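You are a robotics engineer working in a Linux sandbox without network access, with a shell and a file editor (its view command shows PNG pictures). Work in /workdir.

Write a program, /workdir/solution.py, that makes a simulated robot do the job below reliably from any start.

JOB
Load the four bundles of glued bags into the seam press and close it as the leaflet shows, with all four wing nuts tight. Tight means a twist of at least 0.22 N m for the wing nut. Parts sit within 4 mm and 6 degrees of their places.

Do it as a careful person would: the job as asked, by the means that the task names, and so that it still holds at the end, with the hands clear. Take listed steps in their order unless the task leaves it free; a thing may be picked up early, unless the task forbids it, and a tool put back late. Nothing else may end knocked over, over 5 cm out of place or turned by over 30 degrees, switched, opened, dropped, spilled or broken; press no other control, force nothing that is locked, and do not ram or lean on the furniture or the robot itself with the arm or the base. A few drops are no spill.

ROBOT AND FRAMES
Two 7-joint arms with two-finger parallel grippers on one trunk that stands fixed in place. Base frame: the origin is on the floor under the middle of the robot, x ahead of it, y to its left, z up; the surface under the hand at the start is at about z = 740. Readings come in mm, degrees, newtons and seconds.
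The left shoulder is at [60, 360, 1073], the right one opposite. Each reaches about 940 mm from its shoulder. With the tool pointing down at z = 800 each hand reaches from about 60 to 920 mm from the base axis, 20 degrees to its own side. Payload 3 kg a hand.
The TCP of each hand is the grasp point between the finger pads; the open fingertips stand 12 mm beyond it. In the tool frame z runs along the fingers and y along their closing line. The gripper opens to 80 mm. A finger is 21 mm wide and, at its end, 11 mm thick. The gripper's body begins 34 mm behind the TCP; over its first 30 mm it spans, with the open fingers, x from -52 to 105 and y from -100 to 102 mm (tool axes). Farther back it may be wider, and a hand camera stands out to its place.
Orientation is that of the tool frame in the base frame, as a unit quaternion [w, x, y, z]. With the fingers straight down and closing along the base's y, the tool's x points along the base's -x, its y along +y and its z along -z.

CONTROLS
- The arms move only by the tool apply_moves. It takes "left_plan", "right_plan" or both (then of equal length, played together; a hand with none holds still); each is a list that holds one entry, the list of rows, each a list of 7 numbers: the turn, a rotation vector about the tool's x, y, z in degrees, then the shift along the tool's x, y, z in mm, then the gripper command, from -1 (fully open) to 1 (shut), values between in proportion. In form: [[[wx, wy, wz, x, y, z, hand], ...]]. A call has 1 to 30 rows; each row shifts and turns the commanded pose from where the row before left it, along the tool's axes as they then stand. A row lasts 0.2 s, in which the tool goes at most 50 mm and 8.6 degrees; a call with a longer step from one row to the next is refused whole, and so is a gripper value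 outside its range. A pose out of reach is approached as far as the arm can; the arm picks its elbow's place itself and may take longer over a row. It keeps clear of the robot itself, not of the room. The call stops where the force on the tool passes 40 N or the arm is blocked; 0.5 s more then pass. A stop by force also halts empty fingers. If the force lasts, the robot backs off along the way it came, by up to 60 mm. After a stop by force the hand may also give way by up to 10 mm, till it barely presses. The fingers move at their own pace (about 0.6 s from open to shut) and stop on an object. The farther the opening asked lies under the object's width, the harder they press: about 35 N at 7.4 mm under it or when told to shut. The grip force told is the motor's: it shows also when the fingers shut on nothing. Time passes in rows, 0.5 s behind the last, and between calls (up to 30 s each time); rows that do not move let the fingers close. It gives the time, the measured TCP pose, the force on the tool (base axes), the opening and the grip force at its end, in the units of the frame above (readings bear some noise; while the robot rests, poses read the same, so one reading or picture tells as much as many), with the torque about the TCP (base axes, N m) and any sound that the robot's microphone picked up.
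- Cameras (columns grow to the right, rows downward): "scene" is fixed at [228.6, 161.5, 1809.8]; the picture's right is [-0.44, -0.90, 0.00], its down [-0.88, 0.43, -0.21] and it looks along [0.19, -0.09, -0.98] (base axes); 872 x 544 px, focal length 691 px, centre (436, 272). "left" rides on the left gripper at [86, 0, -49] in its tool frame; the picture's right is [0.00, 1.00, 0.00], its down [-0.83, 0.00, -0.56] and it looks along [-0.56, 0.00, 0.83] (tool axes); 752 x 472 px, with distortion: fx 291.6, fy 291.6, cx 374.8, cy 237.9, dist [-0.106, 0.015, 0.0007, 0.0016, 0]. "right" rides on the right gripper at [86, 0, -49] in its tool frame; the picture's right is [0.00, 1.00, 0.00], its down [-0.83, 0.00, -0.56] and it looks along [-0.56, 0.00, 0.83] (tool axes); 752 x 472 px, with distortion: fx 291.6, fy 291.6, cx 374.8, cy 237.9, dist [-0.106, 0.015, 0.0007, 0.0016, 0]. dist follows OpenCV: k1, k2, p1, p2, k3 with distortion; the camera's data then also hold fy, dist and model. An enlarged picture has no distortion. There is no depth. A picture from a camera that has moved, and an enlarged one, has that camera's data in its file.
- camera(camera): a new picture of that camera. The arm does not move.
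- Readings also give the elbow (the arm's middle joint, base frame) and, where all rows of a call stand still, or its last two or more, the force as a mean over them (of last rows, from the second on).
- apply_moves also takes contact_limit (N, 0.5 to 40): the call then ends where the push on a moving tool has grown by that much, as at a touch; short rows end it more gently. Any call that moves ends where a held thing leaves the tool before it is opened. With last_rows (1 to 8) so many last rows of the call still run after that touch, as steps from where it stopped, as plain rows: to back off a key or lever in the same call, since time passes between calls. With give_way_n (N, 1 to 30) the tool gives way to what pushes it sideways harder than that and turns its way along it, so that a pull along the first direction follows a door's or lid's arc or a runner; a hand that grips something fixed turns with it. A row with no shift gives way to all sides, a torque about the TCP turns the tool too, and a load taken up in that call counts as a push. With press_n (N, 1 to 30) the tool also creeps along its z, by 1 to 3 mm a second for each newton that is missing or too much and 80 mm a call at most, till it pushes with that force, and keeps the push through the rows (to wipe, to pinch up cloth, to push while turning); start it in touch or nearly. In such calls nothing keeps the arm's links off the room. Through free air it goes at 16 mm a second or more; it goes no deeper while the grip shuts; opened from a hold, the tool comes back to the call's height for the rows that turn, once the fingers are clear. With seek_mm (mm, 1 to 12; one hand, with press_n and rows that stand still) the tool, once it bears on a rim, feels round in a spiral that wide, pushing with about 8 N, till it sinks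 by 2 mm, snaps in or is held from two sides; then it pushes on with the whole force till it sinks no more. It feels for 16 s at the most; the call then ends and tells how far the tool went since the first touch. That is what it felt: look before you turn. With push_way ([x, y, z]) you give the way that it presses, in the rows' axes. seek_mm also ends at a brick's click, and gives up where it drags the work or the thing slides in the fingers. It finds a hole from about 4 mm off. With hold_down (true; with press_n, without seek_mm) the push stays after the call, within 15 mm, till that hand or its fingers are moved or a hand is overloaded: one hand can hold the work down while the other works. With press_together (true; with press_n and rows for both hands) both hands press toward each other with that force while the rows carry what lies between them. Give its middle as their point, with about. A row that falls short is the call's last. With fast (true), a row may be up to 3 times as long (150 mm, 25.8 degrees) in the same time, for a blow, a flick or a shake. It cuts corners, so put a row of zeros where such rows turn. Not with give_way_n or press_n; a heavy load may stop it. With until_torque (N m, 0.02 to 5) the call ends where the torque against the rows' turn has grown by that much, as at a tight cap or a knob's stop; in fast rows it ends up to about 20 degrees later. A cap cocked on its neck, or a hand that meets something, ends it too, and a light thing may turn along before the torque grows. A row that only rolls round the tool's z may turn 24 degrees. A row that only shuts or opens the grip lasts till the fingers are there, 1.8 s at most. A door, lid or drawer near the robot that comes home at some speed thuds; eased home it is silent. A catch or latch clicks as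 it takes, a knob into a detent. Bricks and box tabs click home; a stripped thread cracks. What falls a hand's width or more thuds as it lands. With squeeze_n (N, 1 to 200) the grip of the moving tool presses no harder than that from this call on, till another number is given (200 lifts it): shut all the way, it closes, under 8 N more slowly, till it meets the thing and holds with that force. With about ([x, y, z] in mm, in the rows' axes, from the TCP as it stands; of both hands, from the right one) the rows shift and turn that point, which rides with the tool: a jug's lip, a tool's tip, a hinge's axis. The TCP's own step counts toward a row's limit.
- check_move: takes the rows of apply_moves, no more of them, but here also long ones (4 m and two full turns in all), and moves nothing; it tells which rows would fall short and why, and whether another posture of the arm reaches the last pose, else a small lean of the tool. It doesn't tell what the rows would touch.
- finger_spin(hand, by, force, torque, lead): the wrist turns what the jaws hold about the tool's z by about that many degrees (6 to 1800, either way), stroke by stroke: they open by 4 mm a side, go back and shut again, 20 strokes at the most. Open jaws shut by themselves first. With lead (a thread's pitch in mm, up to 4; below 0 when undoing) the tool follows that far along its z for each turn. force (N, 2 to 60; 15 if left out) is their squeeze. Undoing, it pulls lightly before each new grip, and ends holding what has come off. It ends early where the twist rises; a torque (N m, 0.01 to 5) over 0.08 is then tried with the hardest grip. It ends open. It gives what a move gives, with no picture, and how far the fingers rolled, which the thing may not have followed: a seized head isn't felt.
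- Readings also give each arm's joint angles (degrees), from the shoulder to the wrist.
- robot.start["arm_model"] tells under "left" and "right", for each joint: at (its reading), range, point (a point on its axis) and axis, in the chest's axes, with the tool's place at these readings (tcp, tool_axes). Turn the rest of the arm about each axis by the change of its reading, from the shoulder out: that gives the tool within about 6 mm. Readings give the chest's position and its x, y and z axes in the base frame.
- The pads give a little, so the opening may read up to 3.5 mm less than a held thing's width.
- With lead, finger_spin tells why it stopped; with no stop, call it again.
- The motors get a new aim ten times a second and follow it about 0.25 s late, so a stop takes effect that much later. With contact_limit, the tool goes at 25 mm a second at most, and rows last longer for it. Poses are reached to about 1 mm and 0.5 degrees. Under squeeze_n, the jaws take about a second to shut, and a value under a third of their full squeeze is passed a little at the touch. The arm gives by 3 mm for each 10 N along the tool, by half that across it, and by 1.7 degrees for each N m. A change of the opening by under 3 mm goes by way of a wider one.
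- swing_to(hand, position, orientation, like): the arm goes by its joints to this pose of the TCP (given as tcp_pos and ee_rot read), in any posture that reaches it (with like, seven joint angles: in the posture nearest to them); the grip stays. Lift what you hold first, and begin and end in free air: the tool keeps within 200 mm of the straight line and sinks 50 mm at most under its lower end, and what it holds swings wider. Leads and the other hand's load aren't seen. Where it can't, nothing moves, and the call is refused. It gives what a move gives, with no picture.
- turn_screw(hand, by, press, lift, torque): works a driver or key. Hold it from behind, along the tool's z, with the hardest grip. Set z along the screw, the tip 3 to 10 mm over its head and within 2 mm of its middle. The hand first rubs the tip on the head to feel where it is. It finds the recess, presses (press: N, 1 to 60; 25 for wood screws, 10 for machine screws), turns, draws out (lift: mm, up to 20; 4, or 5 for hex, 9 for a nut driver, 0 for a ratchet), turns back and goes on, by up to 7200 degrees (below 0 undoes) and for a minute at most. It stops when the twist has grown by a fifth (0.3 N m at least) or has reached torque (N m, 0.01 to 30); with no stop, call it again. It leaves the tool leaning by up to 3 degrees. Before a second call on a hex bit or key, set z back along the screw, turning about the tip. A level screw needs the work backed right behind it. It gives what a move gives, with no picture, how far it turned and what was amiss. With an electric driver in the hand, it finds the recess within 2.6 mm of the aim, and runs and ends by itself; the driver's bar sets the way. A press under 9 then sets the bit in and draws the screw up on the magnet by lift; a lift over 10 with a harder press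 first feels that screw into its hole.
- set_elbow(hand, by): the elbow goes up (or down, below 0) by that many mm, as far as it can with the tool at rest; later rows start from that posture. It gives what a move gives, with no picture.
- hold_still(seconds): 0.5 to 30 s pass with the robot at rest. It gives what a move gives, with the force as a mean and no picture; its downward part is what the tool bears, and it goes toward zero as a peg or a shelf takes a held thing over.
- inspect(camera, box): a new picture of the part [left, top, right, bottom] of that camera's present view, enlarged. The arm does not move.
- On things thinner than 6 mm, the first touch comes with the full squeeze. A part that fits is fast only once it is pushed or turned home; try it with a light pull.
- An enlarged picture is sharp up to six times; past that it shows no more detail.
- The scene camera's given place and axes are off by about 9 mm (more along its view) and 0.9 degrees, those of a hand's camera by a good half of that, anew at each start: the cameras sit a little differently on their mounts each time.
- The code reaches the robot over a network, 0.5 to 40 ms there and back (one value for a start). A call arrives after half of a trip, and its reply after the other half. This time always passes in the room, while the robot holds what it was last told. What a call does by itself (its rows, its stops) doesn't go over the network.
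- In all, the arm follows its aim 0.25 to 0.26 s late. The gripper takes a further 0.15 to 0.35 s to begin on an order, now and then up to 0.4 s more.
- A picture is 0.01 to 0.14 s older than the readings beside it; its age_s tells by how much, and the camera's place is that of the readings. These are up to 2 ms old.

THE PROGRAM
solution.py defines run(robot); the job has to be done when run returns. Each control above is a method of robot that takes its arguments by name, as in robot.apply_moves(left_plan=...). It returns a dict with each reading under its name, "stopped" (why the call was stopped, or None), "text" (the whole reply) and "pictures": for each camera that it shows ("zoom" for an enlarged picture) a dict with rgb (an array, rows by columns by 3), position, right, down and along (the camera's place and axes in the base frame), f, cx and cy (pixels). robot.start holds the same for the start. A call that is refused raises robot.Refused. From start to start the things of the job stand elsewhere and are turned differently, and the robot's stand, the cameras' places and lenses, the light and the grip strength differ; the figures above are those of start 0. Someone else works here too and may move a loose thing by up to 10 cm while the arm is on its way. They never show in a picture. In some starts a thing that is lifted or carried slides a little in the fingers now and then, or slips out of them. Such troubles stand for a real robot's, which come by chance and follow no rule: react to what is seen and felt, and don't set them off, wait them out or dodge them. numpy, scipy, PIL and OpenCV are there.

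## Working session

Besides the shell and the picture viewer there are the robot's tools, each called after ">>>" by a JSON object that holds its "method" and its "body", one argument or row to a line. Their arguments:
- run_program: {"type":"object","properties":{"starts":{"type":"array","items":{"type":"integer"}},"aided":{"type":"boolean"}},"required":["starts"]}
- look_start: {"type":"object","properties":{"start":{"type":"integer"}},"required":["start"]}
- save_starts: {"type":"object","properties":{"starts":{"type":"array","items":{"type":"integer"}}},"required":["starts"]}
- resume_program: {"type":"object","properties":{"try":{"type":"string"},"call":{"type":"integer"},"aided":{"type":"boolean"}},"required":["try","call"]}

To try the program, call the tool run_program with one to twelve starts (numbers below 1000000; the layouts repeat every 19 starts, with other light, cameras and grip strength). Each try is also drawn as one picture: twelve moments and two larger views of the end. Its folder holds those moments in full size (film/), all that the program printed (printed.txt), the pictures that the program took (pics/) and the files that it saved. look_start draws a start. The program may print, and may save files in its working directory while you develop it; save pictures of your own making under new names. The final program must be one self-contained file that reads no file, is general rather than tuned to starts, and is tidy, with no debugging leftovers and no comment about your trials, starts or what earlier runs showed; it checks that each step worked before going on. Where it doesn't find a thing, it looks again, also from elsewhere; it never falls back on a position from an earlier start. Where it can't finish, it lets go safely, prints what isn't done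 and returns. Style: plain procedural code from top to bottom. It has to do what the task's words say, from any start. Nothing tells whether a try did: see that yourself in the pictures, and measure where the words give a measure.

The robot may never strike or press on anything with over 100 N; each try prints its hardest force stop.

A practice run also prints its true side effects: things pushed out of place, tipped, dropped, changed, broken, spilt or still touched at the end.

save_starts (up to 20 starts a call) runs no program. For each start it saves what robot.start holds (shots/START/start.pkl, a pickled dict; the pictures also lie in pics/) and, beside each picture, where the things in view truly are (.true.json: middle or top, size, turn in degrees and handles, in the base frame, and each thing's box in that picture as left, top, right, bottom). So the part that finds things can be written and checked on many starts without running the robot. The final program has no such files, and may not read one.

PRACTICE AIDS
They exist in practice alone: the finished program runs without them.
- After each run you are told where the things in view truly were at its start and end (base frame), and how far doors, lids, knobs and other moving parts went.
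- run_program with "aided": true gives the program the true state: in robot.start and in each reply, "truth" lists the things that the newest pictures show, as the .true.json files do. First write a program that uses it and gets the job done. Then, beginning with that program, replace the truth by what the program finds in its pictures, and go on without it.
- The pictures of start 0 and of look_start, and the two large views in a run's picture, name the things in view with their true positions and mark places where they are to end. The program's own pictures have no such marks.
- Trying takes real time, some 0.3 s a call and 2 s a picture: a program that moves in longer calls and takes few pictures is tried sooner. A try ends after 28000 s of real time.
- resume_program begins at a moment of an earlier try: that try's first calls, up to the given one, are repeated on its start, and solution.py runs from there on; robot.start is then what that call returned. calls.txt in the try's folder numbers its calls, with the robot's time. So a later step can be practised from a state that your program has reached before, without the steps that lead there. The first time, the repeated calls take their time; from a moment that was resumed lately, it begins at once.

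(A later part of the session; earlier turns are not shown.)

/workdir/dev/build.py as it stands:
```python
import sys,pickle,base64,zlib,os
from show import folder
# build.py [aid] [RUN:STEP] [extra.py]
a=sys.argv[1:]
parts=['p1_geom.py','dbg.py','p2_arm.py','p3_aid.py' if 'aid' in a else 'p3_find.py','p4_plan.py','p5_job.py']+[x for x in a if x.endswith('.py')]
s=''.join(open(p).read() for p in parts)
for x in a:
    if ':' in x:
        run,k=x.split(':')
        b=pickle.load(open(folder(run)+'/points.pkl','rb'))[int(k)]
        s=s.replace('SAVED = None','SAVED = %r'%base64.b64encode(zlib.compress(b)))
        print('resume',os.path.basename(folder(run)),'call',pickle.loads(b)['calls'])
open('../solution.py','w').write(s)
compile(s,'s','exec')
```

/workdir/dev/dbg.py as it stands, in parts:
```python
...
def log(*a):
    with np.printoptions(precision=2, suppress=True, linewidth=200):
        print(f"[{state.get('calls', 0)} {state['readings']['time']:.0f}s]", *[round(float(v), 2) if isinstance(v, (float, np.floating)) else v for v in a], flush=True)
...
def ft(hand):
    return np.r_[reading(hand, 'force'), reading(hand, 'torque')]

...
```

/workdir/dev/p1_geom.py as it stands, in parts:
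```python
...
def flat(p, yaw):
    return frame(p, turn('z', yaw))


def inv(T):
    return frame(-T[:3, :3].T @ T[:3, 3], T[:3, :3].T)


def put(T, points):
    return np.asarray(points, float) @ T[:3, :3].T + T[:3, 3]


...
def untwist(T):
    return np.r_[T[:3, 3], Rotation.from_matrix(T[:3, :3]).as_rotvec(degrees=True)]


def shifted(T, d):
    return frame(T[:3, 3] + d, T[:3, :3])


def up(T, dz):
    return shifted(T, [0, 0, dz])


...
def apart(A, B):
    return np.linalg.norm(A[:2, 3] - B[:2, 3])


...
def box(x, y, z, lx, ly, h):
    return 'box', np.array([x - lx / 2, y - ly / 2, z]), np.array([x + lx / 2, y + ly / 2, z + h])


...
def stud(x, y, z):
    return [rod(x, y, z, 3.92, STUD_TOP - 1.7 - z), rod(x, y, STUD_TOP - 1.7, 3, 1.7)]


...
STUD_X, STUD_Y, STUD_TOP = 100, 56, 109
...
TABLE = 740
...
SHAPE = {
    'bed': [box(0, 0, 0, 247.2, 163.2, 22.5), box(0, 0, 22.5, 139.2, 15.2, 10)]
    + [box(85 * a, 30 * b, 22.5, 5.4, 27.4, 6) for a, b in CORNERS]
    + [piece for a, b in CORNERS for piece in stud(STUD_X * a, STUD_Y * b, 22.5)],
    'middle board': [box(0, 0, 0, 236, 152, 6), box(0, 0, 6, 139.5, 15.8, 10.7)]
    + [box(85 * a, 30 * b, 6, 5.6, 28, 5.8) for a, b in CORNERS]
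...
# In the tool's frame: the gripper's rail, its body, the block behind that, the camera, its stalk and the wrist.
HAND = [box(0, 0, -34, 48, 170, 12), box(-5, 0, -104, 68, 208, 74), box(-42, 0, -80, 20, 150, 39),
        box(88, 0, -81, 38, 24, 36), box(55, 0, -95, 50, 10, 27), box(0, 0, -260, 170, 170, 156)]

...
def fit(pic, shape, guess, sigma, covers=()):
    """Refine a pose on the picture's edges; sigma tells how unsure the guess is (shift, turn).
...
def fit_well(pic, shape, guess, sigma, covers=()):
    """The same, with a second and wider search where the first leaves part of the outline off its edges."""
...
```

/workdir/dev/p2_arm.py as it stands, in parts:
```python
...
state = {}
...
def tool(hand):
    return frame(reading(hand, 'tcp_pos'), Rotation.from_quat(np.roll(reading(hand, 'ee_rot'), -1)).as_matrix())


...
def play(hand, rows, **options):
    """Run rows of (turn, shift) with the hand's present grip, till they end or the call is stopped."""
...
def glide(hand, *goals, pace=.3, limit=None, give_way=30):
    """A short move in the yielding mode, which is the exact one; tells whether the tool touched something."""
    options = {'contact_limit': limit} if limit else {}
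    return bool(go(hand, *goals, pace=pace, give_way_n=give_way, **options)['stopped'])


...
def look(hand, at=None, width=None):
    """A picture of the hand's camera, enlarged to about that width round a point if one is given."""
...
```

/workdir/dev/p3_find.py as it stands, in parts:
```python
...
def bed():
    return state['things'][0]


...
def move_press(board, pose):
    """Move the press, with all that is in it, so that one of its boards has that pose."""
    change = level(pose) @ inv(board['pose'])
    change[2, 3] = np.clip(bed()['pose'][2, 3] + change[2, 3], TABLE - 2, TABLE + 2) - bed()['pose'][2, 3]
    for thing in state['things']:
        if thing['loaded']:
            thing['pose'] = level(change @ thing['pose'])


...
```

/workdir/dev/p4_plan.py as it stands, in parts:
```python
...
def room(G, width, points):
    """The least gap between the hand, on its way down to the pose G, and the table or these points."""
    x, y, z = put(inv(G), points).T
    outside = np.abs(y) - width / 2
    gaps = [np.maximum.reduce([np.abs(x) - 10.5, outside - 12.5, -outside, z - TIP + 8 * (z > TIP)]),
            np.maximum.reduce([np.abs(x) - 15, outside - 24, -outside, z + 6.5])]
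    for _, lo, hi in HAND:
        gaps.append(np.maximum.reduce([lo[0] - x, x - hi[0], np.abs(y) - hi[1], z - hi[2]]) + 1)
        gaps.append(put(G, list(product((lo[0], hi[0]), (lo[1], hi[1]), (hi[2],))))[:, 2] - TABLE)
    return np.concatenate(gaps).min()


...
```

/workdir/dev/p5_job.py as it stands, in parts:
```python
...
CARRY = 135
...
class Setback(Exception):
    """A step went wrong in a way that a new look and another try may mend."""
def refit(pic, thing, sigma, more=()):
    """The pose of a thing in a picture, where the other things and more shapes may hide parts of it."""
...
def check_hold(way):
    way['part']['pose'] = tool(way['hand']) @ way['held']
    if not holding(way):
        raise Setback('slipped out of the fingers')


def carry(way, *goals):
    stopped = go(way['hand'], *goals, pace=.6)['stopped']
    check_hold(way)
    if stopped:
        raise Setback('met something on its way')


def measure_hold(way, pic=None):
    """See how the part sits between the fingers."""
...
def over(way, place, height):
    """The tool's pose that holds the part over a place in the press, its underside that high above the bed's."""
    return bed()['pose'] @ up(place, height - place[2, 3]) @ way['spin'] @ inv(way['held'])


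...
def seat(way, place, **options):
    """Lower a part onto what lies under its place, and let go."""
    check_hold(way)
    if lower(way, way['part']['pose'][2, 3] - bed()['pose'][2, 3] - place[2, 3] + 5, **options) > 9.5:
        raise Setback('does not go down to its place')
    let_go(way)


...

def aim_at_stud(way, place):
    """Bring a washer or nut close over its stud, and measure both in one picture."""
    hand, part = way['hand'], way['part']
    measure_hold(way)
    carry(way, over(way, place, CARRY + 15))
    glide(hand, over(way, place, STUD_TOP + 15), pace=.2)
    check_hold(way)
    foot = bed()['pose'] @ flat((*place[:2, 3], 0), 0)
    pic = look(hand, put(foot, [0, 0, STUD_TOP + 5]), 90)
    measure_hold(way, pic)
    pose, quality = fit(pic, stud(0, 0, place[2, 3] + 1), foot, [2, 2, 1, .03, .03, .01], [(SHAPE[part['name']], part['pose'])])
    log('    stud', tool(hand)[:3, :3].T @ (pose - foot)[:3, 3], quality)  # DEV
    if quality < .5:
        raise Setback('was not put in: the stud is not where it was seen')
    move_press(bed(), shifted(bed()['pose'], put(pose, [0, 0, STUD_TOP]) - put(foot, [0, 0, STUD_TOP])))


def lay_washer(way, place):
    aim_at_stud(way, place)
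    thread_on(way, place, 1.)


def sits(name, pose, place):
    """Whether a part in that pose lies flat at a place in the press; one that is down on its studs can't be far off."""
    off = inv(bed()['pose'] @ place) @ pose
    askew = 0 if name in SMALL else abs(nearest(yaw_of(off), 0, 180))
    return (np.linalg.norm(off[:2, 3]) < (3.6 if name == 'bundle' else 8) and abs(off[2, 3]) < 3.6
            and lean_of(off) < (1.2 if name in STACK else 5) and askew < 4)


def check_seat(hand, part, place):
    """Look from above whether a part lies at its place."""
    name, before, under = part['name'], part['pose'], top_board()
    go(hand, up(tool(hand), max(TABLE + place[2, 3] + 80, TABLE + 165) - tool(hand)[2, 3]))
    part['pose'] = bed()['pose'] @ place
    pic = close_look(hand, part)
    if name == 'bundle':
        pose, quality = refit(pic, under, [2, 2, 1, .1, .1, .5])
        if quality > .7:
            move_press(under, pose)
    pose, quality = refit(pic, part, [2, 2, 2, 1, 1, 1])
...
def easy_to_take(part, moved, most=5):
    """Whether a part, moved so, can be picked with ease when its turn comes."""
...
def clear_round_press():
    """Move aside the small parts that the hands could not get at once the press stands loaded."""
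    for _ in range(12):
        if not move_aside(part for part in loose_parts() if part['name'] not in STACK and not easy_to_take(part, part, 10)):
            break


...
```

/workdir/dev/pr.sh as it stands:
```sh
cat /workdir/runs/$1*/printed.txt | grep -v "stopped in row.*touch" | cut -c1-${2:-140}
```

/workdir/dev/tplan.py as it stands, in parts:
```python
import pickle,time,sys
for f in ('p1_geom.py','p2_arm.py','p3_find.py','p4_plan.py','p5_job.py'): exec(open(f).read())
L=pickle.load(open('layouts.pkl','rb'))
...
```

```bash
cd /workdir/dev; export OMP_NUM_THREADS=1; ./pr.sh 029 130 | grep -v "spot " | sed -n 22,135p
```

```text
[309 406s]     fit left bundle [ 0.57 -1.27  0.74 -0.   -0.06 -0.04] 0.99
[309 406s]   gap 45.81
[311 411s]     fit left bundle [-0.13  0.23 -1.23 -0.   -0.01 -0.06] 0.98
[313 416s]   opening 54.2 [-0.5   0.2   0.8  -0.03 -0.01 -0.01]
[317 424s]     in hand [-0.22 -0.24  0.01 -0.04 -0.19  0.01] 0.97
[317 424s]     fit left middle board [ 0.06 -0.86 -0.54 -0.    0.01 -0.01] 0.89
[320 430s]   left 4.81
[325 436s]     fit left middle board [-0.56  0.6  -0.16  0.01  0.   -0.02] 0.89
[325 436s]     fit left bundle [-0.65  0.49  0.26  0.06 -0.16  0.08] 1.0
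[325 436s] STEP 5
[325 436s] FETCH top board left [596.22 431.28 741.15] rel [ 0.   0.  26.5] -89.04 0.0 open 26 cost 0.06
[330 443s]     fit left top board [ 2.89 -0.6  -2.37  0.05 -0.14  0.09] 0.98
[330 443s]   gap 47.28
[332 448s]     fit left top board [-0.07  0.39 -0.25  0.04  0.01 -0.04] 0.91
[334 453s]   opening 16.2 [-0.4  -0.2  -0.1   0.28  0.05  0.1 ]
[336 455s]     press right [ 0.85 -4.3   0.7  -0.04 -0.1  -0.09] 0.81
[338 460s]     in hand [ 0.17 -0.13 -0.35  0.01 -0.07 -0.06] 0.95
[340 461s]     fit right top board [ 0.81 -4.66 -0.41 -0.03  0.   -0.19] 0.84
[342 464s]   hop [0. 0.] True -0.7 [ 0.8  -0.7  -2.5   0.    0.03  0.03]
[344 468s]   hop [1.6 0. ] False -7.5 [ 0.1  -0.1  -2.8  -0.04 -0.01  0.06]
[346 472s]   left 5.61
[351 478s]     fit left top board [ 0.46 -1.49 -0.03 -0.64 -0.1  -0.06] 0.93
[351 478s]     press left [ 0.5  -1.83 -0.02  0.06 -0.08 -0.06] 0.77
[351 478s] STEP 6
[351 478s] FETCH clamp bar left [539.59 -21.71 739.61] rel [-24.    0.   14.5] -95.98 0.0 open 34 cost 0.91
[356 484s]     press left [-1.72 -0.17 -0.13  0.   -0.05 -0.55] 0.71
[356 484s]     fit left clamp bar [-0.46  1.09 -1.43 -0.   -0.02  0.02] 1.0
[356 484s]   gap 8.77
[358 490s]     fit left clamp bar [ 0.84 -0.72  0.57  0.    0.02  0.  ] 0.97
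[360 494s]   opening 23.4 [ 0.3   0.5  -0.4   0.03  0.03 -0.01]
[364 503s]     in hand [-0.11 -0.15 -0.06  0.16  0.34  0.13] 0.91
[364 503s]     studs [-0.55  2.1   0.06 -0.01 -0.    0.13] 0.94
[367 510s]   hop [0. 0.] False -6.4 [ 0.    0.1  -1.1  -0.01 -0.04  0.  ]
[369 514s]   left 4.6
[374 519s]     fit left clamp bar [-0.44  0.66 -1.55 -0.03  0.12 -0.09] 0.99
[374 519s] STEP 7
[374 519s] FETCH clamp bar left [622.54 102.4  738.25] rel [-24.    0.   14.5] -104.77 0.0 open 33.82 cost 1.1
[379 527s]     press left [-0.26 -0.46 -0.47  0.11  0.03  0.04] 0.85
[379 527s]     fit left wing nut [-0.22  1.15 -0.06 -0.   -0.   -0.06] 0.98
[379 527s]     fit left clamp bar [ 0.3   1.05  0.32 -0.    0.04 -0.1 ] 1.0
[379 527s]   gap 8.12
[381 532s]     fit left clamp bar [-0.32  0.2   0.46  0.    0.02  0.06] 0.98
[383 537s]   opening 23.4 [ 0.2  -0.2  -1.1  -0.03  0.02 -0.01]
[387 545s]     in hand [-0.4  -0.06 -0.28  0.1   0.67  0.38] 0.97
[387 545s]     studs [-0.5  -0.02 -0.16 -0.   -0.01 -0.1 ] 0.94
[390 551s]   hop [0. 0.] False -8.8 [-0.7   0.6  -0.3   0.03  0.02 -0.04]
[392 555s]   left 3.95
[397 560s]     fit left clamp bar [ 0.06  0.5  -0.47 -0.01  0.54  0.08] 1.0
[397 560s] STEP 8
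[397 560s] FETCH washer right [472.95 -99.22 737.98] rel [ 0.  0. 14.] 86.76 0.0 open 32 cost 0.03
[404 569s]     press right [-0.59 -2.3   0.57  0.03  0.04 -0.65] 0.81
[405 569s]     fit right washer [ 0.61 -0.62  1.08  0.04 -0.   -0.  ] 0.94
[405 569s]   gap 28.71
[407 574s]     fit right washer [ 1.9   0.91  1.93 -0.02 -0.01 -0.  ] 0.79
[409 579s]   opening 20.3 [-0.2  -0.4   0.2  -0.03 -0.03  0.05]
[411 582s]     in hand [0.04 1.07 0.47 0.65 0.34 0.  ] 0.93
[414 586s]     in hand [-0.14  0.48  0.37  0.1   0.01  0.  ] 0.94
[414 586s]     stud [-0.11  0.27 -0.12] 0.79
[416 589s]   hop [0. 0.] True 0.4 [ 0.4  -0.2  -0.2  -0.01  0.01 -0.01]
[418 592s]   hop [1. 0.] True 1.0 [ 0.4   0.6   0.7  -0.01  0.01 -0.03]
[420 594s]   hop [0.5  0.87] True 0.4 [-0.8  -0.1   0.3  -0.04  0.03  0.03]
[422 597s]   hop [-0.5   0.87] True 0.2 [-1.2   0.    0.7   0.   -0.01  0.02]
[424 599s]   hop [-1.  0.] True 1.4 [ 0.    0.3   0.3  -0.02 -0.01  0.01]
[426 602s]   hop [-0.5  -0.87] True -0.2 [-0.5  -0.2   0.4  -0.01  0.01 -0.01]
[428 604s]   hop [ 0.5  -0.87] True 0.6 [ 0.   -0.8   0.8   0.01  0.01 -0.01]
[430 607s]   hop [2. 0.] True 0.7 [ 0.4   0.8   0.5   0.02 -0.01 -0.04]
[432 609s]   hop [1.73 1.  ] True 0.0 [-0.2   0.2   0.1   0.02 -0.01  0.03]
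[434 612s]   hop [1.   1.73] True 1.1 [-1.1  -1.    0.9   0.02  0.    0.01]
[436 614s]   hop [0. 2.] True 1.6 [ 0.    0.9  -0.3  -0.03  0.    0.01]
[438 617s]   hop [-1.    1.73] True 0.6 [-0.2  -0.4   0.6  -0.02  0.    0.  ]
[440 619s]   hop [-1.73  1.  ] True 1.0 [-1.3  -0.1   1.    0.04  0.03  0.04]
[442 622s]   hop [-2.  0.] True 0.4 [-0.8   0.2  -0.2  -0.01 -0.01 -0.02]
[444 624s]   hop [-1.73 -1.  ] True 0.5 [ 0.4   0.5   1.3  -0.03 -0.01  0.  ]
[446 626s]   hop [-1.   -1.73] True 1.0 [ 0.1   1.    0.   -0.02  0.    0.04]
[448 629s]   hop [-0. -2.] True 0.6 [ 0.1  -0.1   1.    0.02  0.01  0.03]
[450 631s]   hop [ 1.   -1.73] True 1.4 [0.   1.5  0.3  0.03 0.   0.05]
[452 634s]   hop [ 1.73 -1.  ] True 0.6 [ 0.7   0.5  -0.2   0.    0.01  0.  ]
The washer does not go onto the studs; looking again.
[455 641s]   left 5.4
[467 659s]     press left [-0.43 -2.71 -0.04 -0.08  0.09  0.09] 0.9
[469 659s]   survey left {} 0
[478 665s]   survey right {} 0
[478 665s] FETCH washer right [ 474.4  -101.85  740.3 ] rel [ 0.  0. 14.] 87.08 0.0 open 32 cost 0.02
[484 677s]     press right [ 1.43  0.07  0.8   0.04  0.08 -0.5 ] 0.72
[485 677s]     fit right washer [ 1.38 -2.55 -0.81 -0.05  0.01  0.  ] 0.96
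[485 677s]   gap 29.06
[487 682s]     fit right washer [ 0.22  0.18  0.38 -0.02  0.    0.  ] 0.81
[489 687s]   opening 19.9 [-0.4   0.7  -1.   -0.02  0.05  0.03]
[491 690s]     in hand [ 0.04  0.9   0.98  0.88  0.25 -0.  ] 0.95
[494 694s]     in hand [-0.11  0.23  0.22 -0.12 -0.01  0.  ] 0.95
[494 694s]     stud [-0.98  1.93 -0.42] 0.83
[496 698s]   hop [0. 0.] True 0.7 [-0.5  -0.5   0.8  -0.01  0.05 -0.03]
[498 700s]   hop [1. 0.] True 1.4 [ 0.    0.    0.   -0.01 -0.01 -0.03]
[500 702s]   hop [0.5  0.87] True 1.3 [-0.5   0.6   0.   -0.01  0.01 -0.02]
[502 705s]   hop [-0.5   0.87] True 3.8 [-0.1   0.8   1.    0.02 -0.01  0.02]
[504 707s]   hop [-1.  0.] True 1.6 [ 0.5   0.4   0.6  -0.01 -0.02  0.  ]
[506 711s]   hop [-0.5  -0.87] False -7.1 [-0.3  -0.1   0.9   0.02 -0.02  0.  ]
[508 714s]   left 4.61
[513 719s]     fit right washer [ 0.36 -0.75 -0.69 -0.27 -0.12  0.  ] 0.7
[513 719s] STEP 9
[513 719s] FETCH washer left [600.13 270.41 738.19] rel [ 0.  0. 14.] -31.45 0.0 open 32 cost 0.75
[520 730s]     press left [ 1.46 -0.98 -1.9   0.57  0.06 -0.02] 0.8
[520 730s]     fit left wing nut [ 0.68 -0.06 -0.21 -0.    0.    0.07] 0.98
[520 730s]     fit left washer [-0.23 -0.31 -0.22 -0.   -0.    0.  ] 0.99
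[521 730s]     fit left washer [ 0.54 -0.3   0.56  0.18  0.06  0.  ] 0.98
[521 730s]   gap 11.09
[523 736s]     fit left washer [-0.82  0.46  1.07 -0.01 -0.   -0.  ] 0.91
[525 741s]   opening 19.6 [-0.2  -0.2  -0.5  -0.03  0.    0.  ]
[527 744s]     in hand [0.17 0.72 1.05 0.34 0.13 0.  ] 0.91
[530 749s]     in hand [-0.09  0.25  0.19  0.11  0.09  0.  ] 0.86
[530 749s]     stud [-0.31 -1.11  0.31] 0.94
[532 754s]   hop [0. 0.] False -7.3 [ 0.5   0.3   0.2   0.02  0.   -0.02]
[534 756s]   left 5.19
[539 762s]     fit left washer [ 0.95 -1.05 -0.34 -0.01  0.01  0.  ] 0.96
```

View /workdir/runs/029_start11/film.png

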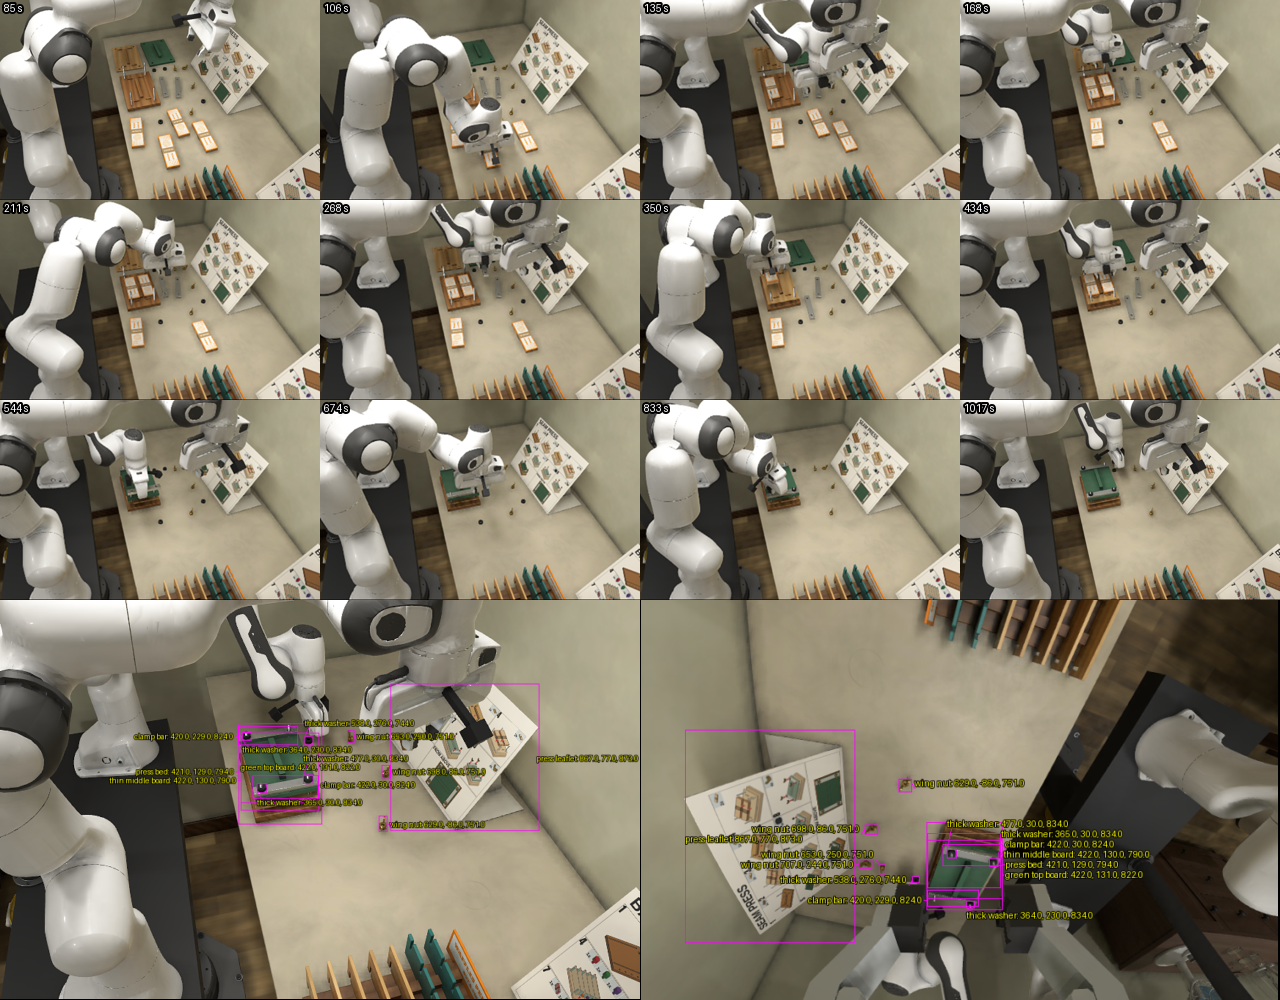

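```bash
cd /workdir/dev; export OMP_NUM_THREADS=1; ./pr.sh 029 130 | grep -v "spot " | sed -n 136,200p | grep -v "True"; python show.py 029 411 414 494 530 >/dev/null
```

```text
[539 762s] STEP 10
[539 762s] FETCH washer right [713.66 -28.63 737.72] rel [ 0.  0. 14.] 18.67 0.0 open 32 cost 0.8
[547 774s]     fit right washer [ 0.45  2.14  1.51 -0.02  0.03 -0.  ] 0.94
[547 774s]   gap 15.46
[549 779s]     fit right washer [-1.11  1.38  0.53  0.   -0.01 -0.  ] 0.9
[551 784s]   opening 20.3 [-0.4  -0.3  -0.5   0.    0.01 -0.01]
[553 787s]     in hand [-0.11  0.25  0.44 -0.17  0.68  0.  ] 0.94
[556 793s]     in hand [-0.19  0.06  0.15  0.13 -0.07  0.  ] 0.9
[556 793s]     stud [ 0.32  0.32 -0.09] 0.86
The washer does not go onto the studs; looking again.
[597 851s]   left 5.5
[609 869s]     press left [ 0.24 -1.52  0.33 -0.06  0.01 -0.06] 0.85
[611 869s]   survey left {} 0
[621 875s]   survey right {} 0
[621 875s] FETCH washer right [713.16 -26.1  741.34] rel [ 0.  0. 14.] 18.89 0.0 open 32 cost 0.83
[628 885s]     fit right washer [-1.95  1.96 -1.   -0.03  0.02  0.  ] 0.93
[628 885s]   gap 15.08
[630 890s]     fit right washer [ 0.35  0.58  0.83  0.01 -0.01 -0.  ] 0.93
[632 895s]   opening 19.6 [ 0.5  -0.6  -0.2   0.    0.01  0.01]
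[634 898s]     in hand [-0.66  0.24  0.15 -0.04  0.45  0.  ] 0.94
[637 904s]     in hand [-0.33  0.09  0.25  0.17  0.08  0.  ] 0.86
[637 904s]     stud [ 0.1   1.37 -0.43] 0.81
[649 921s]   hop [-0.5  -0.87] False -7.7 [-0.1  -0.8   0.9   0.03  0.    0.05]
[651 924s]   left 5.39
[656 929s]     fit right washer [ 0.83 -0.05 -0.5   0.05 -0.05  0.  ] 0.84
[656 929s] STEP 11
[656 929s] FETCH washer left [541.33 277.38 739.44] rel [ 0.  0. 14.] 6.99 0.0 open 26.96 cost 4.06
[663 942s]     press left [-0.19 -0.46  0.64 -0.03 -0.09  0.98] 0.71
[664 942s]     fit left washer [ 0.07  3.62  0.17  0.18 -0.02 -0.  ] 0.96
[664 942s]   gap 4.1
[666 947s]     fit left washer [-0.36 -0.41 -0.75  0.03  0.    0.  ] 0.97
[667 950s]   blocked [ 2.06 -1.1  13.26 -0.08 -0.58  0.35] [-0.9   0.3  -1.4   0.02  0.01  0.01]
The washer could not be reached: the hand touched something; looking again.
[674 958s]     press left [-1.89 -1.07 -0.71  0.53  0.19  0.09] 0.82
[676 958s]   survey left {} 0
[684 963s]   survey right {} 0
[684 963s] FETCH washer left [539.29 275.96 739.62] rel [ 0.  0. 14.] 81.99 0.0 open 28.94 cost 4.59
[690 974s]     press left [ 2.75  0.26  1.34 -0.1  -0.15 -0.23] 0.69
[691 974s]     fit left washer [ 2.16  1.93 -0.55  0.11  0.16  0.  ] 0.95
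[691 974s]   gap 7.85
[693 980s]     fit left washer [-1.47 -1.15 -0.62  0.01  0.02  0.  ] 0.91
```

View /workdir/pics/a.png

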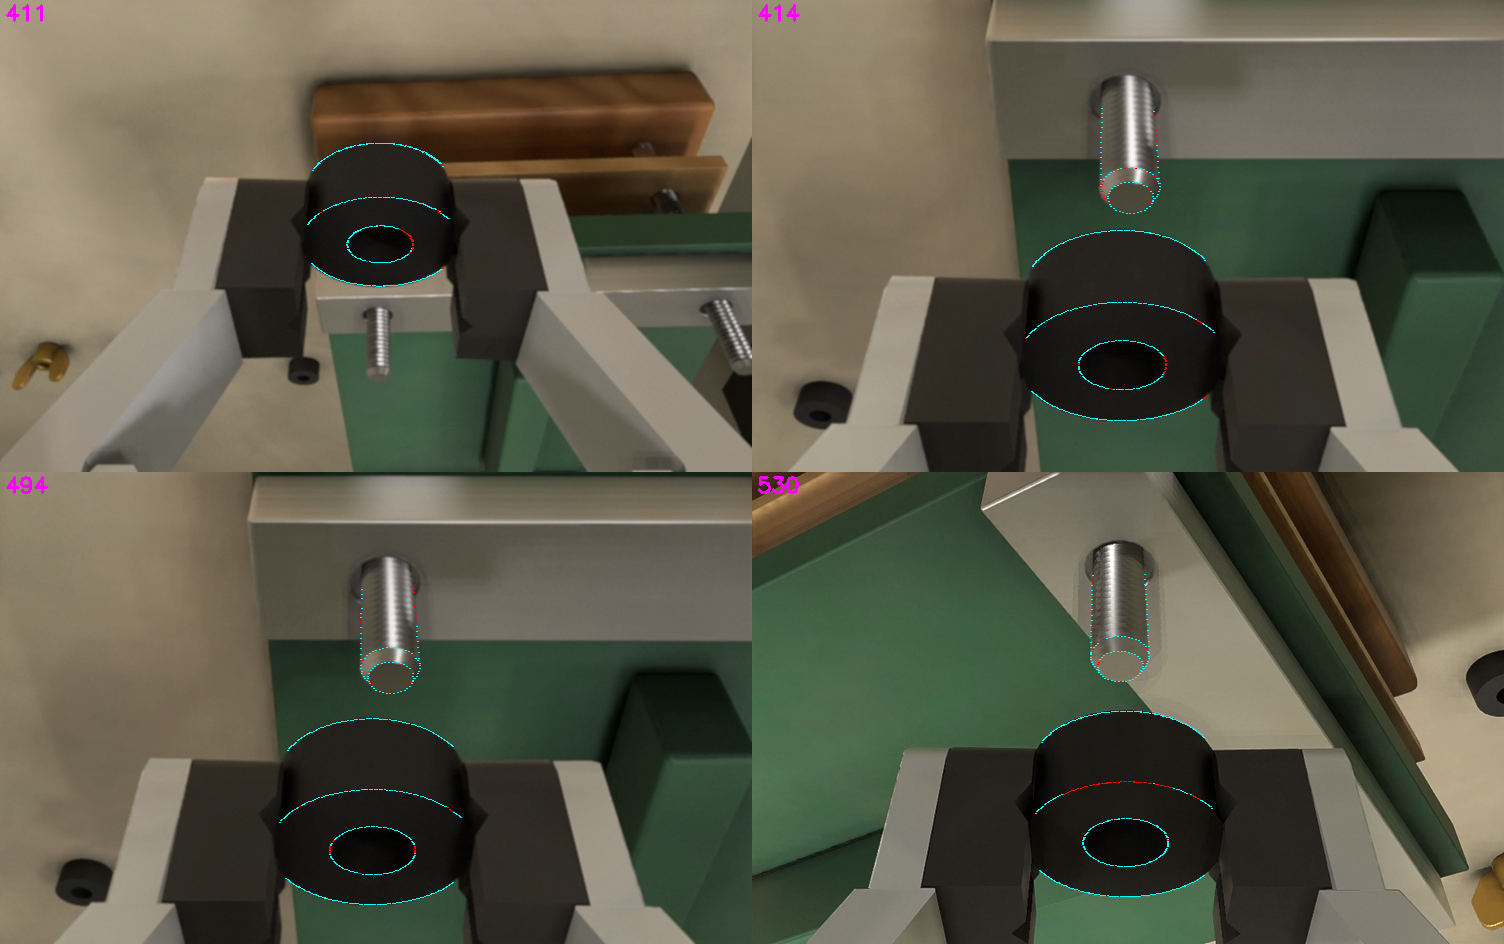

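```bash
cd /workdir/runs/029_start11; ls; head -3 calls.txt | cut -c1-300; grep -n "^41[3-9]\|^42[0-2]" calls.txt | cut -c1-400; cd ..; grep -h -A3 "stud \[" 02[0-6]*/printed.txt | grep "hop\|stud" | cut -c1-100 | head -40
```

```text
calls.txt
film
film.png
pics
pics.pkl
points.pkl
printed.txt
solution.py
state.pkl
1 1.8 s apply_moves
2 6.8 s swing_to
3 7.8 s hold_still
413:413 586.0 s apply_moves
414:414 586.0 s inspect
415:415 588.0 s apply_moves
416:416 589.4 s apply_moves
417:417 590.5 s apply_moves
418:418 591.8 s apply_moves
419:419 592.9 s apply_moves
420:420 594.5 s apply_moves
421:421 595.6 s apply_moves
422:422 596.9 s apply_moves
[296 501s]     stud [ 0.32 -2.53  0.21] 0.47
[298 504s]     stud [ 0.09  0.83 -0.49] 0.89
[300 507s]   hop [0. 0.] True 0.9 [ 0.2  -0.3  -0.6   0.01  0.    0.02]
[337 563s]     stud [-0.42  1.21 -0.23] 0.78
[339 565s]     stud [ 1.33  0.1  -0.15] 0.94
[341 570s]   hop [0. 0.] False -6.9 [-0.1  -0.7  -0.7   0.   -0.02 -0.03]
[371 616s]     stud [-1.42  0.67 -0.17] 0.46
[373 618s]     stud [2.61 0.09 0.47] 0.72
[375 623s]   hop [0. 0.] False -7.9 [ 0.7  -0.5  -0.6  -0.03  0.02 -0.04]
[424 701s]     stud [ 2.1  -0.3   0.15] 0.24
[426 703s]     stud [-1.24  0.3  -0.21] 0.42
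[428 706s]   hop [0. 0.] True 0.4 [-1.   -0.3   0.4   0.   -0.03  0.  ]
[97 110s]     stud [1.04 2.08 0.61] 0.95
[436 639s]     stud [-0.17 -0.59  0.24] 0.85
[438 644s]   hop [0. 0.] False -7.9 [ 0.1   0.6   1.4  -0.01  0.02  0.01]
[482 705s]     stud [0.84 2.73 0.23] 0.46
The washer was not put in: the stud is not where it was seen; looking again.
[525 765s]     stud [ 0.81 -0.01  0.49] 0.89
[527 769s]   hop [0. 0.] False -6.7 [-0.2  -1.4  -0.8  -0.01 -0.01 -0.02]
[571 830s]     stud [0.01 1.3  0.08] 0.82
[573 835s]   hop [0. 0.] False -8.8 [ 0.    0.    0.2   0.02  0.03 -0.05]
[621 898s]     stud [-1.54  0.11 -0.1 ] 0.83
[623 903s]   hop [0. 0.] False -8.5 [ 0.5  -0.3   0.9   0.03 -0.02 -0.04]
[671 965s]     stud [-1.94  2.07 -0.14] 0.77
[673 968s]   hop [0. 0.] True 0.2 [-0.3  -1.1   0.3   0.    0.01  0.02]
```

```bash
cd /workdir/dev; export OMP_NUM_THREADS=1
cat > x7.py <<'E'

def lay_washer(way, place):
    hand = way['hand']
    aim_at_stud(way, place)
    glide(hand, over(way, place, STUD_TOP + 4), pace=.15)
    R = tool(hand)[:3, :3]
    top, last = tool(hand)[2, 3] - 4, np.zeros(2)
    out = []
    for y in (0, .5, -.5, 1, -1):
        line = []
        for x in (-1.5, -1, -.5, 0, .5, 1, 1.5):
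            offset = np.array([x, y])
            glide(hand, shifted(tool(hand), np.r_[R[:2, :2] @ (offset - last), 0] + [0, 0, top + 4 - tool(hand)[2, 3] + .01]), pace=.1) if out or line else glide(hand, shifted(tool(hand), np.r_[R[:2, :2] @ (offset - last), 1]), pace=.1)
            last = offset
            touched = glide(hand, up(tool(hand), top - 6 - tool(hand)[2, 3]), pace=.04, limit=3)
            line.append(round(tool(hand)[2, 3] - top, 1) if touched else 'IN')
            glide(hand, up(tool(hand), top + 2 - tool(hand)[2, 3]), pace=.1)
        out.append(line)
        log('y', y, line)
    glide(hand, shifted(tool(hand), np.r_[R[:2, :2] @ (- last), 0] + [0, 0, top + 15 - tool(hand)[2, 3]]), pace=.1)
    for offset in ([0, 0], [1.5, 0], [0, 1.5], [-2, -1], [1, -2.5]):
        aim_at_stud(way, place)
        glide(hand, shifted(over(way, place, STUD_TOP + 4), np.r_[R[:2, :2] @ offset, 0]), pace=.15)
        top = tool(hand)[2, 3] - 4
        touched = glide(hand, up(tool(hand), -10), pace=.04, limit=3)
        log('offset', offset, touched, tool(hand)[2, 3] - top)
        if touched:
            T = tool(hand)
            r = play(hand, [np.zeros(6)] * 5, press_n=8, seek_mm=4)
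            log('seek', untwist(inv(T) @ tool(hand)), tool(hand)[2, 3] - top, ft(hand))
        glide(hand, up(tool(hand), top + 15 - tool(hand)[2, 3]), pace=.1)
        pic = look(hand, put(bed()['pose'], [*place[:2, 3], STUD_TOP + 5]), 90)
        measure_hold(way, pic)
        foot = bed()['pose'] @ flat((*place[:2, 3], 0), 0)
        pose, quality = fit(pic, stud(0, 0, place[2, 3] + 1), foot, [2, 2, 1, .03, .03, .01], [(SHAPE['washer'], way['part']['pose'])])
        log('after: stud - washer in tool axes', R.T @ (put(pose, [0, 0, STUD_TOP]) - way['part']['pose'][:3, 3]), quality)
    raise KeyboardInterrupt
STEPS = [(n, p, lay_washer if n == 'washer' else l) for n, p, l in STEPS]
E
python build.py 29:8 x7.py
```

```text
resume 029_start11 call 397
```

>>> {"method": "resume_program", "body": {
  "try": "029_start11",
  "call": 397
}}

```text
start 11: the program ran to its end; ended at 780 s after 169 calls; force stops 0; side effects: sp washer3 is still touched; picture: runs/030_start11/film.png
truly, at the start (base frame, mm): press bed middle [421.0, 129.0, 794.0], turned -90.0 degrees; glued sleeve bundle middle [355.0, -132.0, 749.0], turned -98.0 degrees; glued sleeve bundle middle [462.0, -266.0, 749.0], turned 88.0 degrees; thin middle board middle [412.0, 434.0, 748.0], turned -92.0 degrees; glued sleeve bundle middle [548.0, -128.0, 749.0], turned -87.0 degrees; glued sleeve bundle middle [636.0, -232.0, 749.0], turned 92.0 degrees; green top board middle [596.0, 434.0, 756.0], turned -89.0 degrees; clamp bar middle [551.0, 127.0, 746.0], turned -6.0 degrees; clamp bar middle [622.0, 103.0, 746.0], turned -15.0 degrees; thick washer middle [599.0, 271.0, 744.0], turned 42.0 degrees; thick washer middle [538.0, 276.0, 744.0], turned 129.0 degrees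; thick washer middle [712.0, -27.0, 744.0], turned -101.0 degrees; thick washer middle [473.0, -98.0, 744.0], turned -170.0 degrees; wing nut middle [707.0, 244.0, 751.0], turned -160.0 degrees; wing nut middle [653.0, 250.0, 751.0], turned 86.0 degrees; wing nut middle [698.0, 86.0, 751.0], turned 46.0 degrees
truly, at the end (base frame, mm): press bed middle [421.0, 129.0, 794.0], turned -90.0 degrees; thin middle board middle [422.0, 130.0, 790.0], turned -90.0 degrees; green top board middle [422.0, 131.0, 822.0], turned -90.0 degrees; clamp bar middle [420.0, 230.0, 824.0], turned 90.0 degrees; clamp bar middle [422.0, 30.0, 824.0], turned -90.0 degrees; thick washer middle [599.0, 271.0, 744.0], turned 42.0 degrees; thick washer middle [538.0, 276.0, 744.0], turned 129.0 degrees; thick washer middle [712.0, -27.0, 744.0], turned -101.0 degrees; thick washer middle [477.0, 30.0, 866.0], turned -160.0 degrees; wing nut middle [707.0, 244.0, 751.0], turned -160.0 degrees; wing nut middle [653.0, 250.0, 751.0], turned 86.0 degrees; wing nut middle [698.0, 86.0, 751.0], turned 46.0 degrees; wing nut middle [629.0, -86.0, 751.0], turned -121.0 degrees; press leaflet middle [867.0, 77.0, 873.0], turned -85.0 degrees
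[-0.    0.11  0.07 -0.14  0.04  0.  ] 0.9
[535 730s]     stud [0.36 0.2  0.02] 0.86
[537 735s] offset [1.5, 0] False -8.3
[539 737s]     in hand [ 0.02 -0.04 -0.02  0.   -0.05  0.  ] 0.91
[539 737s] after: stud - washer in tool axes [-1.77 -0.3  17.15] 0.84
[540 737s]     in hand [-0.03 -0.03 -0.05  0.18  0.01  0.  ] 0.94
[543 741s]     in hand [ 0.05 -0.04  0.01 -0.15 -0.04  0.  ] 0.92
[543 741s]     stud [-0.57  2.02 -0.43] 0.8
[545 744s]     * apply_moves ['stopped in row 5 (right hand): touch']
[545 744s] offset [0, 1.5] True 0.8
[546 748s]     * apply_moves ['the right tool went since the first touch: [0.5, -1.0, -18.9]', 'stopped in row 5 (right hand): it sank and bears again, or is held from two sides; the commanded pose is now the measured one']
[546 748s] seek [ 4.23 -0.98 18.14 -0.15  0.65  0.17] -17.7 [-0.2  -0.7   1.8  -0.04 -0.01  0.01]
[548 751s]     in hand [-0.04  0.13  0.07  0.14  0.07  0.  ] 0.91
[548 751s] after: stud - washer in tool axes [ 0.41  0.45 13.58] 0.85
[549 751s]     in hand [-0.01 -0.07 -0.07  0.12 -0.02  0.  ] 0.94
[552 755s]     in hand [-0.02  0.03  0.05 -0.1   0.04  0.  ] 0.94
[552 755s]     stud [ 0.68 -1.05  0.15] 0.88
[554 758s]     * apply_moves ['stopped in row 5 (right hand): touch']
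[554 758s] offset [-2, -1] True -0.2
[555 764s]     * apply_moves ['the right tool went since the first touch: [-1.5, -2.1, -18.9]', 'stopped in row 5 (right hand): it sank and bears again, or is held from two sides; the commanded pose is now the measured one']
[555 764s] seek [ 4.77  1.14 19.    0.09  0.73  0.08] -19.6 [ 0.   -0.9   1.9   0.04 -0.02  0.  ]
[557 766s]     in hand [0.01 0.01 0.01 0.06 0.03 0.  ] 0.93
[557 766s] after: stud - washer in tool axes [-0.44 -0.38 16.12] 0.85
[558 766s]     in hand [-0.   -0.07 -0.07  0.1  -0.01  0.  ] 0.95
[561 770s]     in hand [ 0.01  0.02  0.05 -0.16 -0.01  0.  ] 0.94
[561 770s]     stud [-0.16  0.47 -0.3 ] 0.83
[563 773s]     * apply_moves ['stopped in row 5 (right hand): touch']
[563 773s] offset [1, -2.5] True 0.9
[564 777s]     * apply_moves ['the right tool went since the first touch: [-2.2, 0.4, -18.8]', 'stopped in row 5 (right hand): it sank and bears again, or is held from two sides; the commanded pose is now the measured one']
[564 777s] seek [ 2.94  1.79 17.39  0.    0.32 -0.  ] -16.7 [ 0.4  -0.3   0.9  -0.03 -0.01  0.05]
[566 780s]     in hand [0.03 0.02 0.01 0.05 0.02 0.  ] 0.93
[566 780s] after: stud - washer in tool axes [ 0.26 -0.37 12.67] 0.82
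ABORT
real 386.6188952922821
```

```bash
cd /workdir/dev; ./pr.sh 030 150 | sed -n 1,32p
```

```text
[398 562s] STEP 8
[398 562s] FETCH washer right [472.95 -99.22 737.98] rel [ 0.  0. 14.] 86.76 0.0 open 32 cost 0.03
[405 570s]     press right [ 0.2  -1.38  0.55  0.    0.04 -0.82] 0.77
[406 570s]     fit right washer [ 1.6  -1.02  1.58  0.05 -0.01 -0.  ] 0.96
[406 570s]   gap 29.21
[408 577s]     fit right washer [-1.41  0.44  0.12 -0.02  0.    0.  ] 0.8
[410 582s]   opening 20.5 [ 0.   -0.1  -0.3   0.03  0.02  0.01]
[412 584s]     in hand [0.03 1.04 0.87 1.09 0.35 0.  ] 0.95
[415 589s]     in hand [-0.08  0.35  0.29 -0.08  0.07  0.  ] 0.92
[415 589s]     stud [-0.96 -0.42 -0.4 ] 0.73
[437 615s] y 0 [np.float64(2.5), np.float64(2.7), np.float64(2.7), np.float64(2.7), np.float64(2.3), np.float64(2.2), np.float64(2.1)]
[458 638s] y 0.5 [np.float64(1.9), np.float64(3.0), np.float64(3.0), np.float64(3.0), np.float64(2.5), np.float64(2.1), np.float64(2.5)]
[479 662s] y -0.5 [np.float64(2.1), np.float64(1.4), np.float64(2.4), np.float64(2.4), np.float64(2.1), np.float64(3.1), np.float64(2.7)]
[500 686s] y 1 [np.float64(2.2), np.float64(2.2), np.float64(2.1), np.float64(2.2), np.float64(2.3), np.float64(2.9), np.float64(1.8)]
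[521 710s] y -1 [np.float64(1.7), np.float64(2.3), np.float64(2.6), np.float64(2.2), np.float64(2.8), np.float64(2.8), np.float64(1.6)]
[523 712s]     in hand [-0.1   0.1  -0.03  3.03  1.26  0.  ] 0.94
[526 716s]     in hand [-0.04  0.37  0.22  0.16  0.09  0.  ] 0.92
[526 716s]     stud [ 0.45 -1.14 -0.2 ] 0.71
[528 720s] offset [0, 0] True 1.6
[529 724s]     * apply_moves ['the right tool went since the first touch: [-0.6, -1.7, -19.0]', 'stopped in row 5 (right hand): it sank and bears agai
[529 724s] seek [ 1.51  1.26 19.55  0.24 -0.4  -0.17] -18.0 [-0.4  -0.8   0.9   0.02  0.   -0.02]
[531 727s]     in hand [-0.04  0.26  0.2   1.46 -0.06  0.  ] 0.91
[531 727s] after: stud - washer in tool axes [-0.66 -0.31 14.22] 0.82
[532 727s]     in hand [-0.06  0.18  0.08  0.29 -0.11  0.  ] 0.95
[535 730s]     in hand [-0.    0.11  0.07 -0.14  0.04  0.  ] 0.9
[535 730s]     stud [0.36 0.2  0.02] 0.86
[537 735s] offset [1.5, 0] False -8.3
[539 737s]     in hand [ 0.02 -0.04 -0.02  0.   -0.05  0.  ] 0.91
[539 737s] after: stud - washer in tool axes [-1.77 -0.3  17.15] 0.84
[540 737s]     in hand [-0.03 -0.03 -0.05  0.18  0.01  0.  ] 0.94
[543 741s]     in hand [ 0.05 -0.04  0.01 -0.15 -0.04  0.  ] 0.92
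[543 741s]     stud [-0.57  2.02 -0.43] 0.8
```

```bash
cd /workdir/dev; export OMP_NUM_THREADS=1
cat > ed.py <<'E'
def sub(f,a,b):
    s=open(f).read(); assert s.count(a)==1,(f,a,s.count(a)); open(f,'w').write(s.replace(a,b))
def rep(f,first,nxt,new):
    s=open(f).read(); assert s.count(first)==1,(f,first); a=s.index(first); b=s.index(nxt,a+5) if nxt else len(s)
    open(f,'w').write(s[:a]+new+s[b:])
E
python - <<'E'
from ed import *
sub('p1_geom.py',"box(-5, 0, -104, 68, 208, 74)","box(-3.5, 0, -104, 71, 208, 74)")
sub('p1_geom.py',"box(88, 0, -81, 38, 24, 36)","box(88, 0, -81, 38, 26, 36)")
sub('p4_plan.py',"gaps.append(np.maximum.reduce([lo[0] - x, x - hi[0], np.abs(y) - hi[1], z - hi[2]]) + 1)","gaps.append(np.maximum.reduce([lo[0] - x, x - hi[0], np.abs(y) - hi[1], z - hi[2] + 4]) - 3)")
rep('p5_job.py','def aim_at_stud','def sits','''def aim_at_stud(way, place):
    """Bring a washer or nut close over its stud and measure both in one picture; the part under it gives the height."""
    hand, part = way['hand'], way['part']
    measure_hold(way)
    carry(way, over(way, place, CARRY + 15))
    glide(hand, over(way, place, STUD_TOP + 15), pace=.2)
    check_hold(way)
    foot = bed()['pose'] @ flat((*place[:2, 3], 0), 0)
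    pic = look(hand, put(foot, [0, 0, STUD_TOP]), 110)
    measure_hold(way, pic)
    under = max((thing for thing in state['things'] if thing['loaded'] and apart(thing['pose'], foot) < 60), key=lambda thing: thing['pose'][2, 3])
    pose, quality = refit(pic, under, [2, 2, 3, .05, .05, .5])
    seen = up(foot, (pose - under['pose'])[2, 3] if quality > .6 else 0)
    seen, quality = fit_well(pic, stud(0, 0, place[2, 3] + 1), seen, [2, 2, .1, .03, .03, .01], [(SHAPE[part['name']], part['pose'])])
    log('    stud', tool(hand)[:3, :3].T @ (seen - foot)[:3, 3], quality)  # DEV
    if quality < .5:
        raise Setback('was not put in: the stud is not where it was seen')
    move_press(bed(), shifted(bed()['pose'], put(seen, [0, 0, STUD_TOP]) - put(foot, [0, 0, STUD_TOP])))
    glide(hand, over(way, place, STUD_TOP + 4), pace=.15)


def seek(way):
    """Feel round for the stud, and push the part onto it."""
    play(way['hand'], [np.zeros(6)] * 5, press_n=8, seek_mm=4)
    check_hold(way)


def lay_washer(way, place):
    hand = way['hand']
    aim_at_stud(way, place)
    top = tool(hand)[2, 3] - 4
    if glide(hand, up(tool(hand), -12), pace=.04, limit=3):
        log('  touch', tool(hand)[2, 3] - top)  # DEV
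        seek(way)
    if tool(hand)[2, 3] > top - 5:
        raise Setback('does not go onto its stud')
    seat(way, place, limit=5, give_way=2)


''')
sub('p3_find.py',"TABLE - 2, TABLE + 2)","TABLE - 3, TABLE + 3)")
sub('p5_job.py',"not easy_to_take(part, part, 10)","not easy_to_take(part, part, 6)")
E
python tplan.py | sed 's/shift //g; s/\.0//g; s/clamp //g; s/wing //g'
```

```text
0 2.8 [nut [269, 88] -> [480, 260] l c1.8 g10 t0] [bar [513, 90] -> [560, -160] l c9.8 g3.5 t0]
1 1.9 [bar [521, 96] -> [340, -40] r c4.8 g5.2 t12]
2 4.9 [bar [452, 39] -> [500, -100] r c2 g6.6 t0] [washer [216, 158] -> [480, 20] r c3.1 g5.6 t0] [washer [317, -127] -> [480, -40] r c2 g9.5 t12] [washer [377, -116] -> [520, -160] l c1.3 g7.1 t0]
3 3.9 [bar [562, -18] -> [580, -20] l c0 g10 t0] [washer [266, -42] -> [380, -220] r c2.9 g5.7 t0] [bar [500, 36] -> [580, -280] r c5 g7.6 t12]
4 3.1 [bar [568, -10] -> [580, -20] l c0 g10 t0] [washer [267, -28] -> [340, -200] l c2.2 g6.4 t0] [nut [503, -77] -> [520, -100] l c5.2 g7.7 t24] bar:r7 [nut [520, -100] -> [560, -100] l c3.4 g10 t12]
5 2.7 [bar [495, 62] -> [300, -200] l c0.9 g10 t0] [washer [217, 17] -> [480, 20] r c0.1 g10 t0]
6 3 [bar [514, -31] -> [420, -220] r c1.7 g7.3 t0] [bar [563, -58] -> [560, -40] r c4.1 g10 t12]
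7 2.1 [bar [514, -67] -> [640, 60] l c0 g10 t0] [washer [263, -91] -> [320, 140] r c4.7 g10 t24]
8 2.7 [bar [513, -10] -> [580, 0] l c9.8 g3.5 t0] [bar [278, -67] -> [620, -180] r c9.1 g4.1 t24] [washer [276, 98] -> [540, 120] l c3.3 g5.6 t0]
9 1.3 [bar [515, -57] -> [660, -120] r c0 g10 t0]
10 2.7 [bar [523, 0] -> [680, -40] l c0.2 g9 t0] [bar [569, -36] -> [680, -120] r c0.3 g10 t0] [washer [271, 118] -> [520, 140] r c0.4 g10 t0] washer:l6
11 2.1 [bar [551, 127] -> [660, -80] r c0 g10 t0] [washer [538, 276] -> [560, 240] l c0.5 g9 t0]
12 5.3 [bar [622, 134] -> [640, 140] l c0.4 g8.4 t0] [washer [335, 95] -> [560, 220] r c0.3 g9.7 t0] [bar [567, 94] -> [460, -200] l c3 g6 t0]
13 2.3 [bar [477, 15] -> [620, -60] r c5.7 g6.8 t12] [washer [326, 127] -> [320, 140] r c0 g10 t0]
14 3.5 [bar [514, 17] -> [640, -120] r c1.6 g9 t0] [washer [270, 107] -> [520, 100] r c0.2 g10 t0] [washer [453, -129] -> [460, -140] l c0 g10 t0]
15 2.7 [washer [328, -122] -> [560, -160] r c0 g10 t0] [washer [416, -124] -> [460, -120] r c0 g10 t0]
16 3 [bar [493, 75] -> [640, -80] l c9.8 g3.5 t0] [washer [429, -152] -> [420, -180] l c0 g9.9 t0] [washer [506, -88] -> [520, -80] r c0 g10 t0] bar:r5
17 4.2 [bar [464, -42] -> [520, -100] r c0.2 g9 t0] [washer [433, 115] -> [440, 120] l c0 g10 t0] [bar [411, -25] -> [440, -160] r c10.1 g3.5 t0]
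18 3.6 [nut [371, 138] -> [420, -220] r c3.9 g4.9 t0] [bar [517, -6] -> [580, -280] r c0 g10 t0]
```

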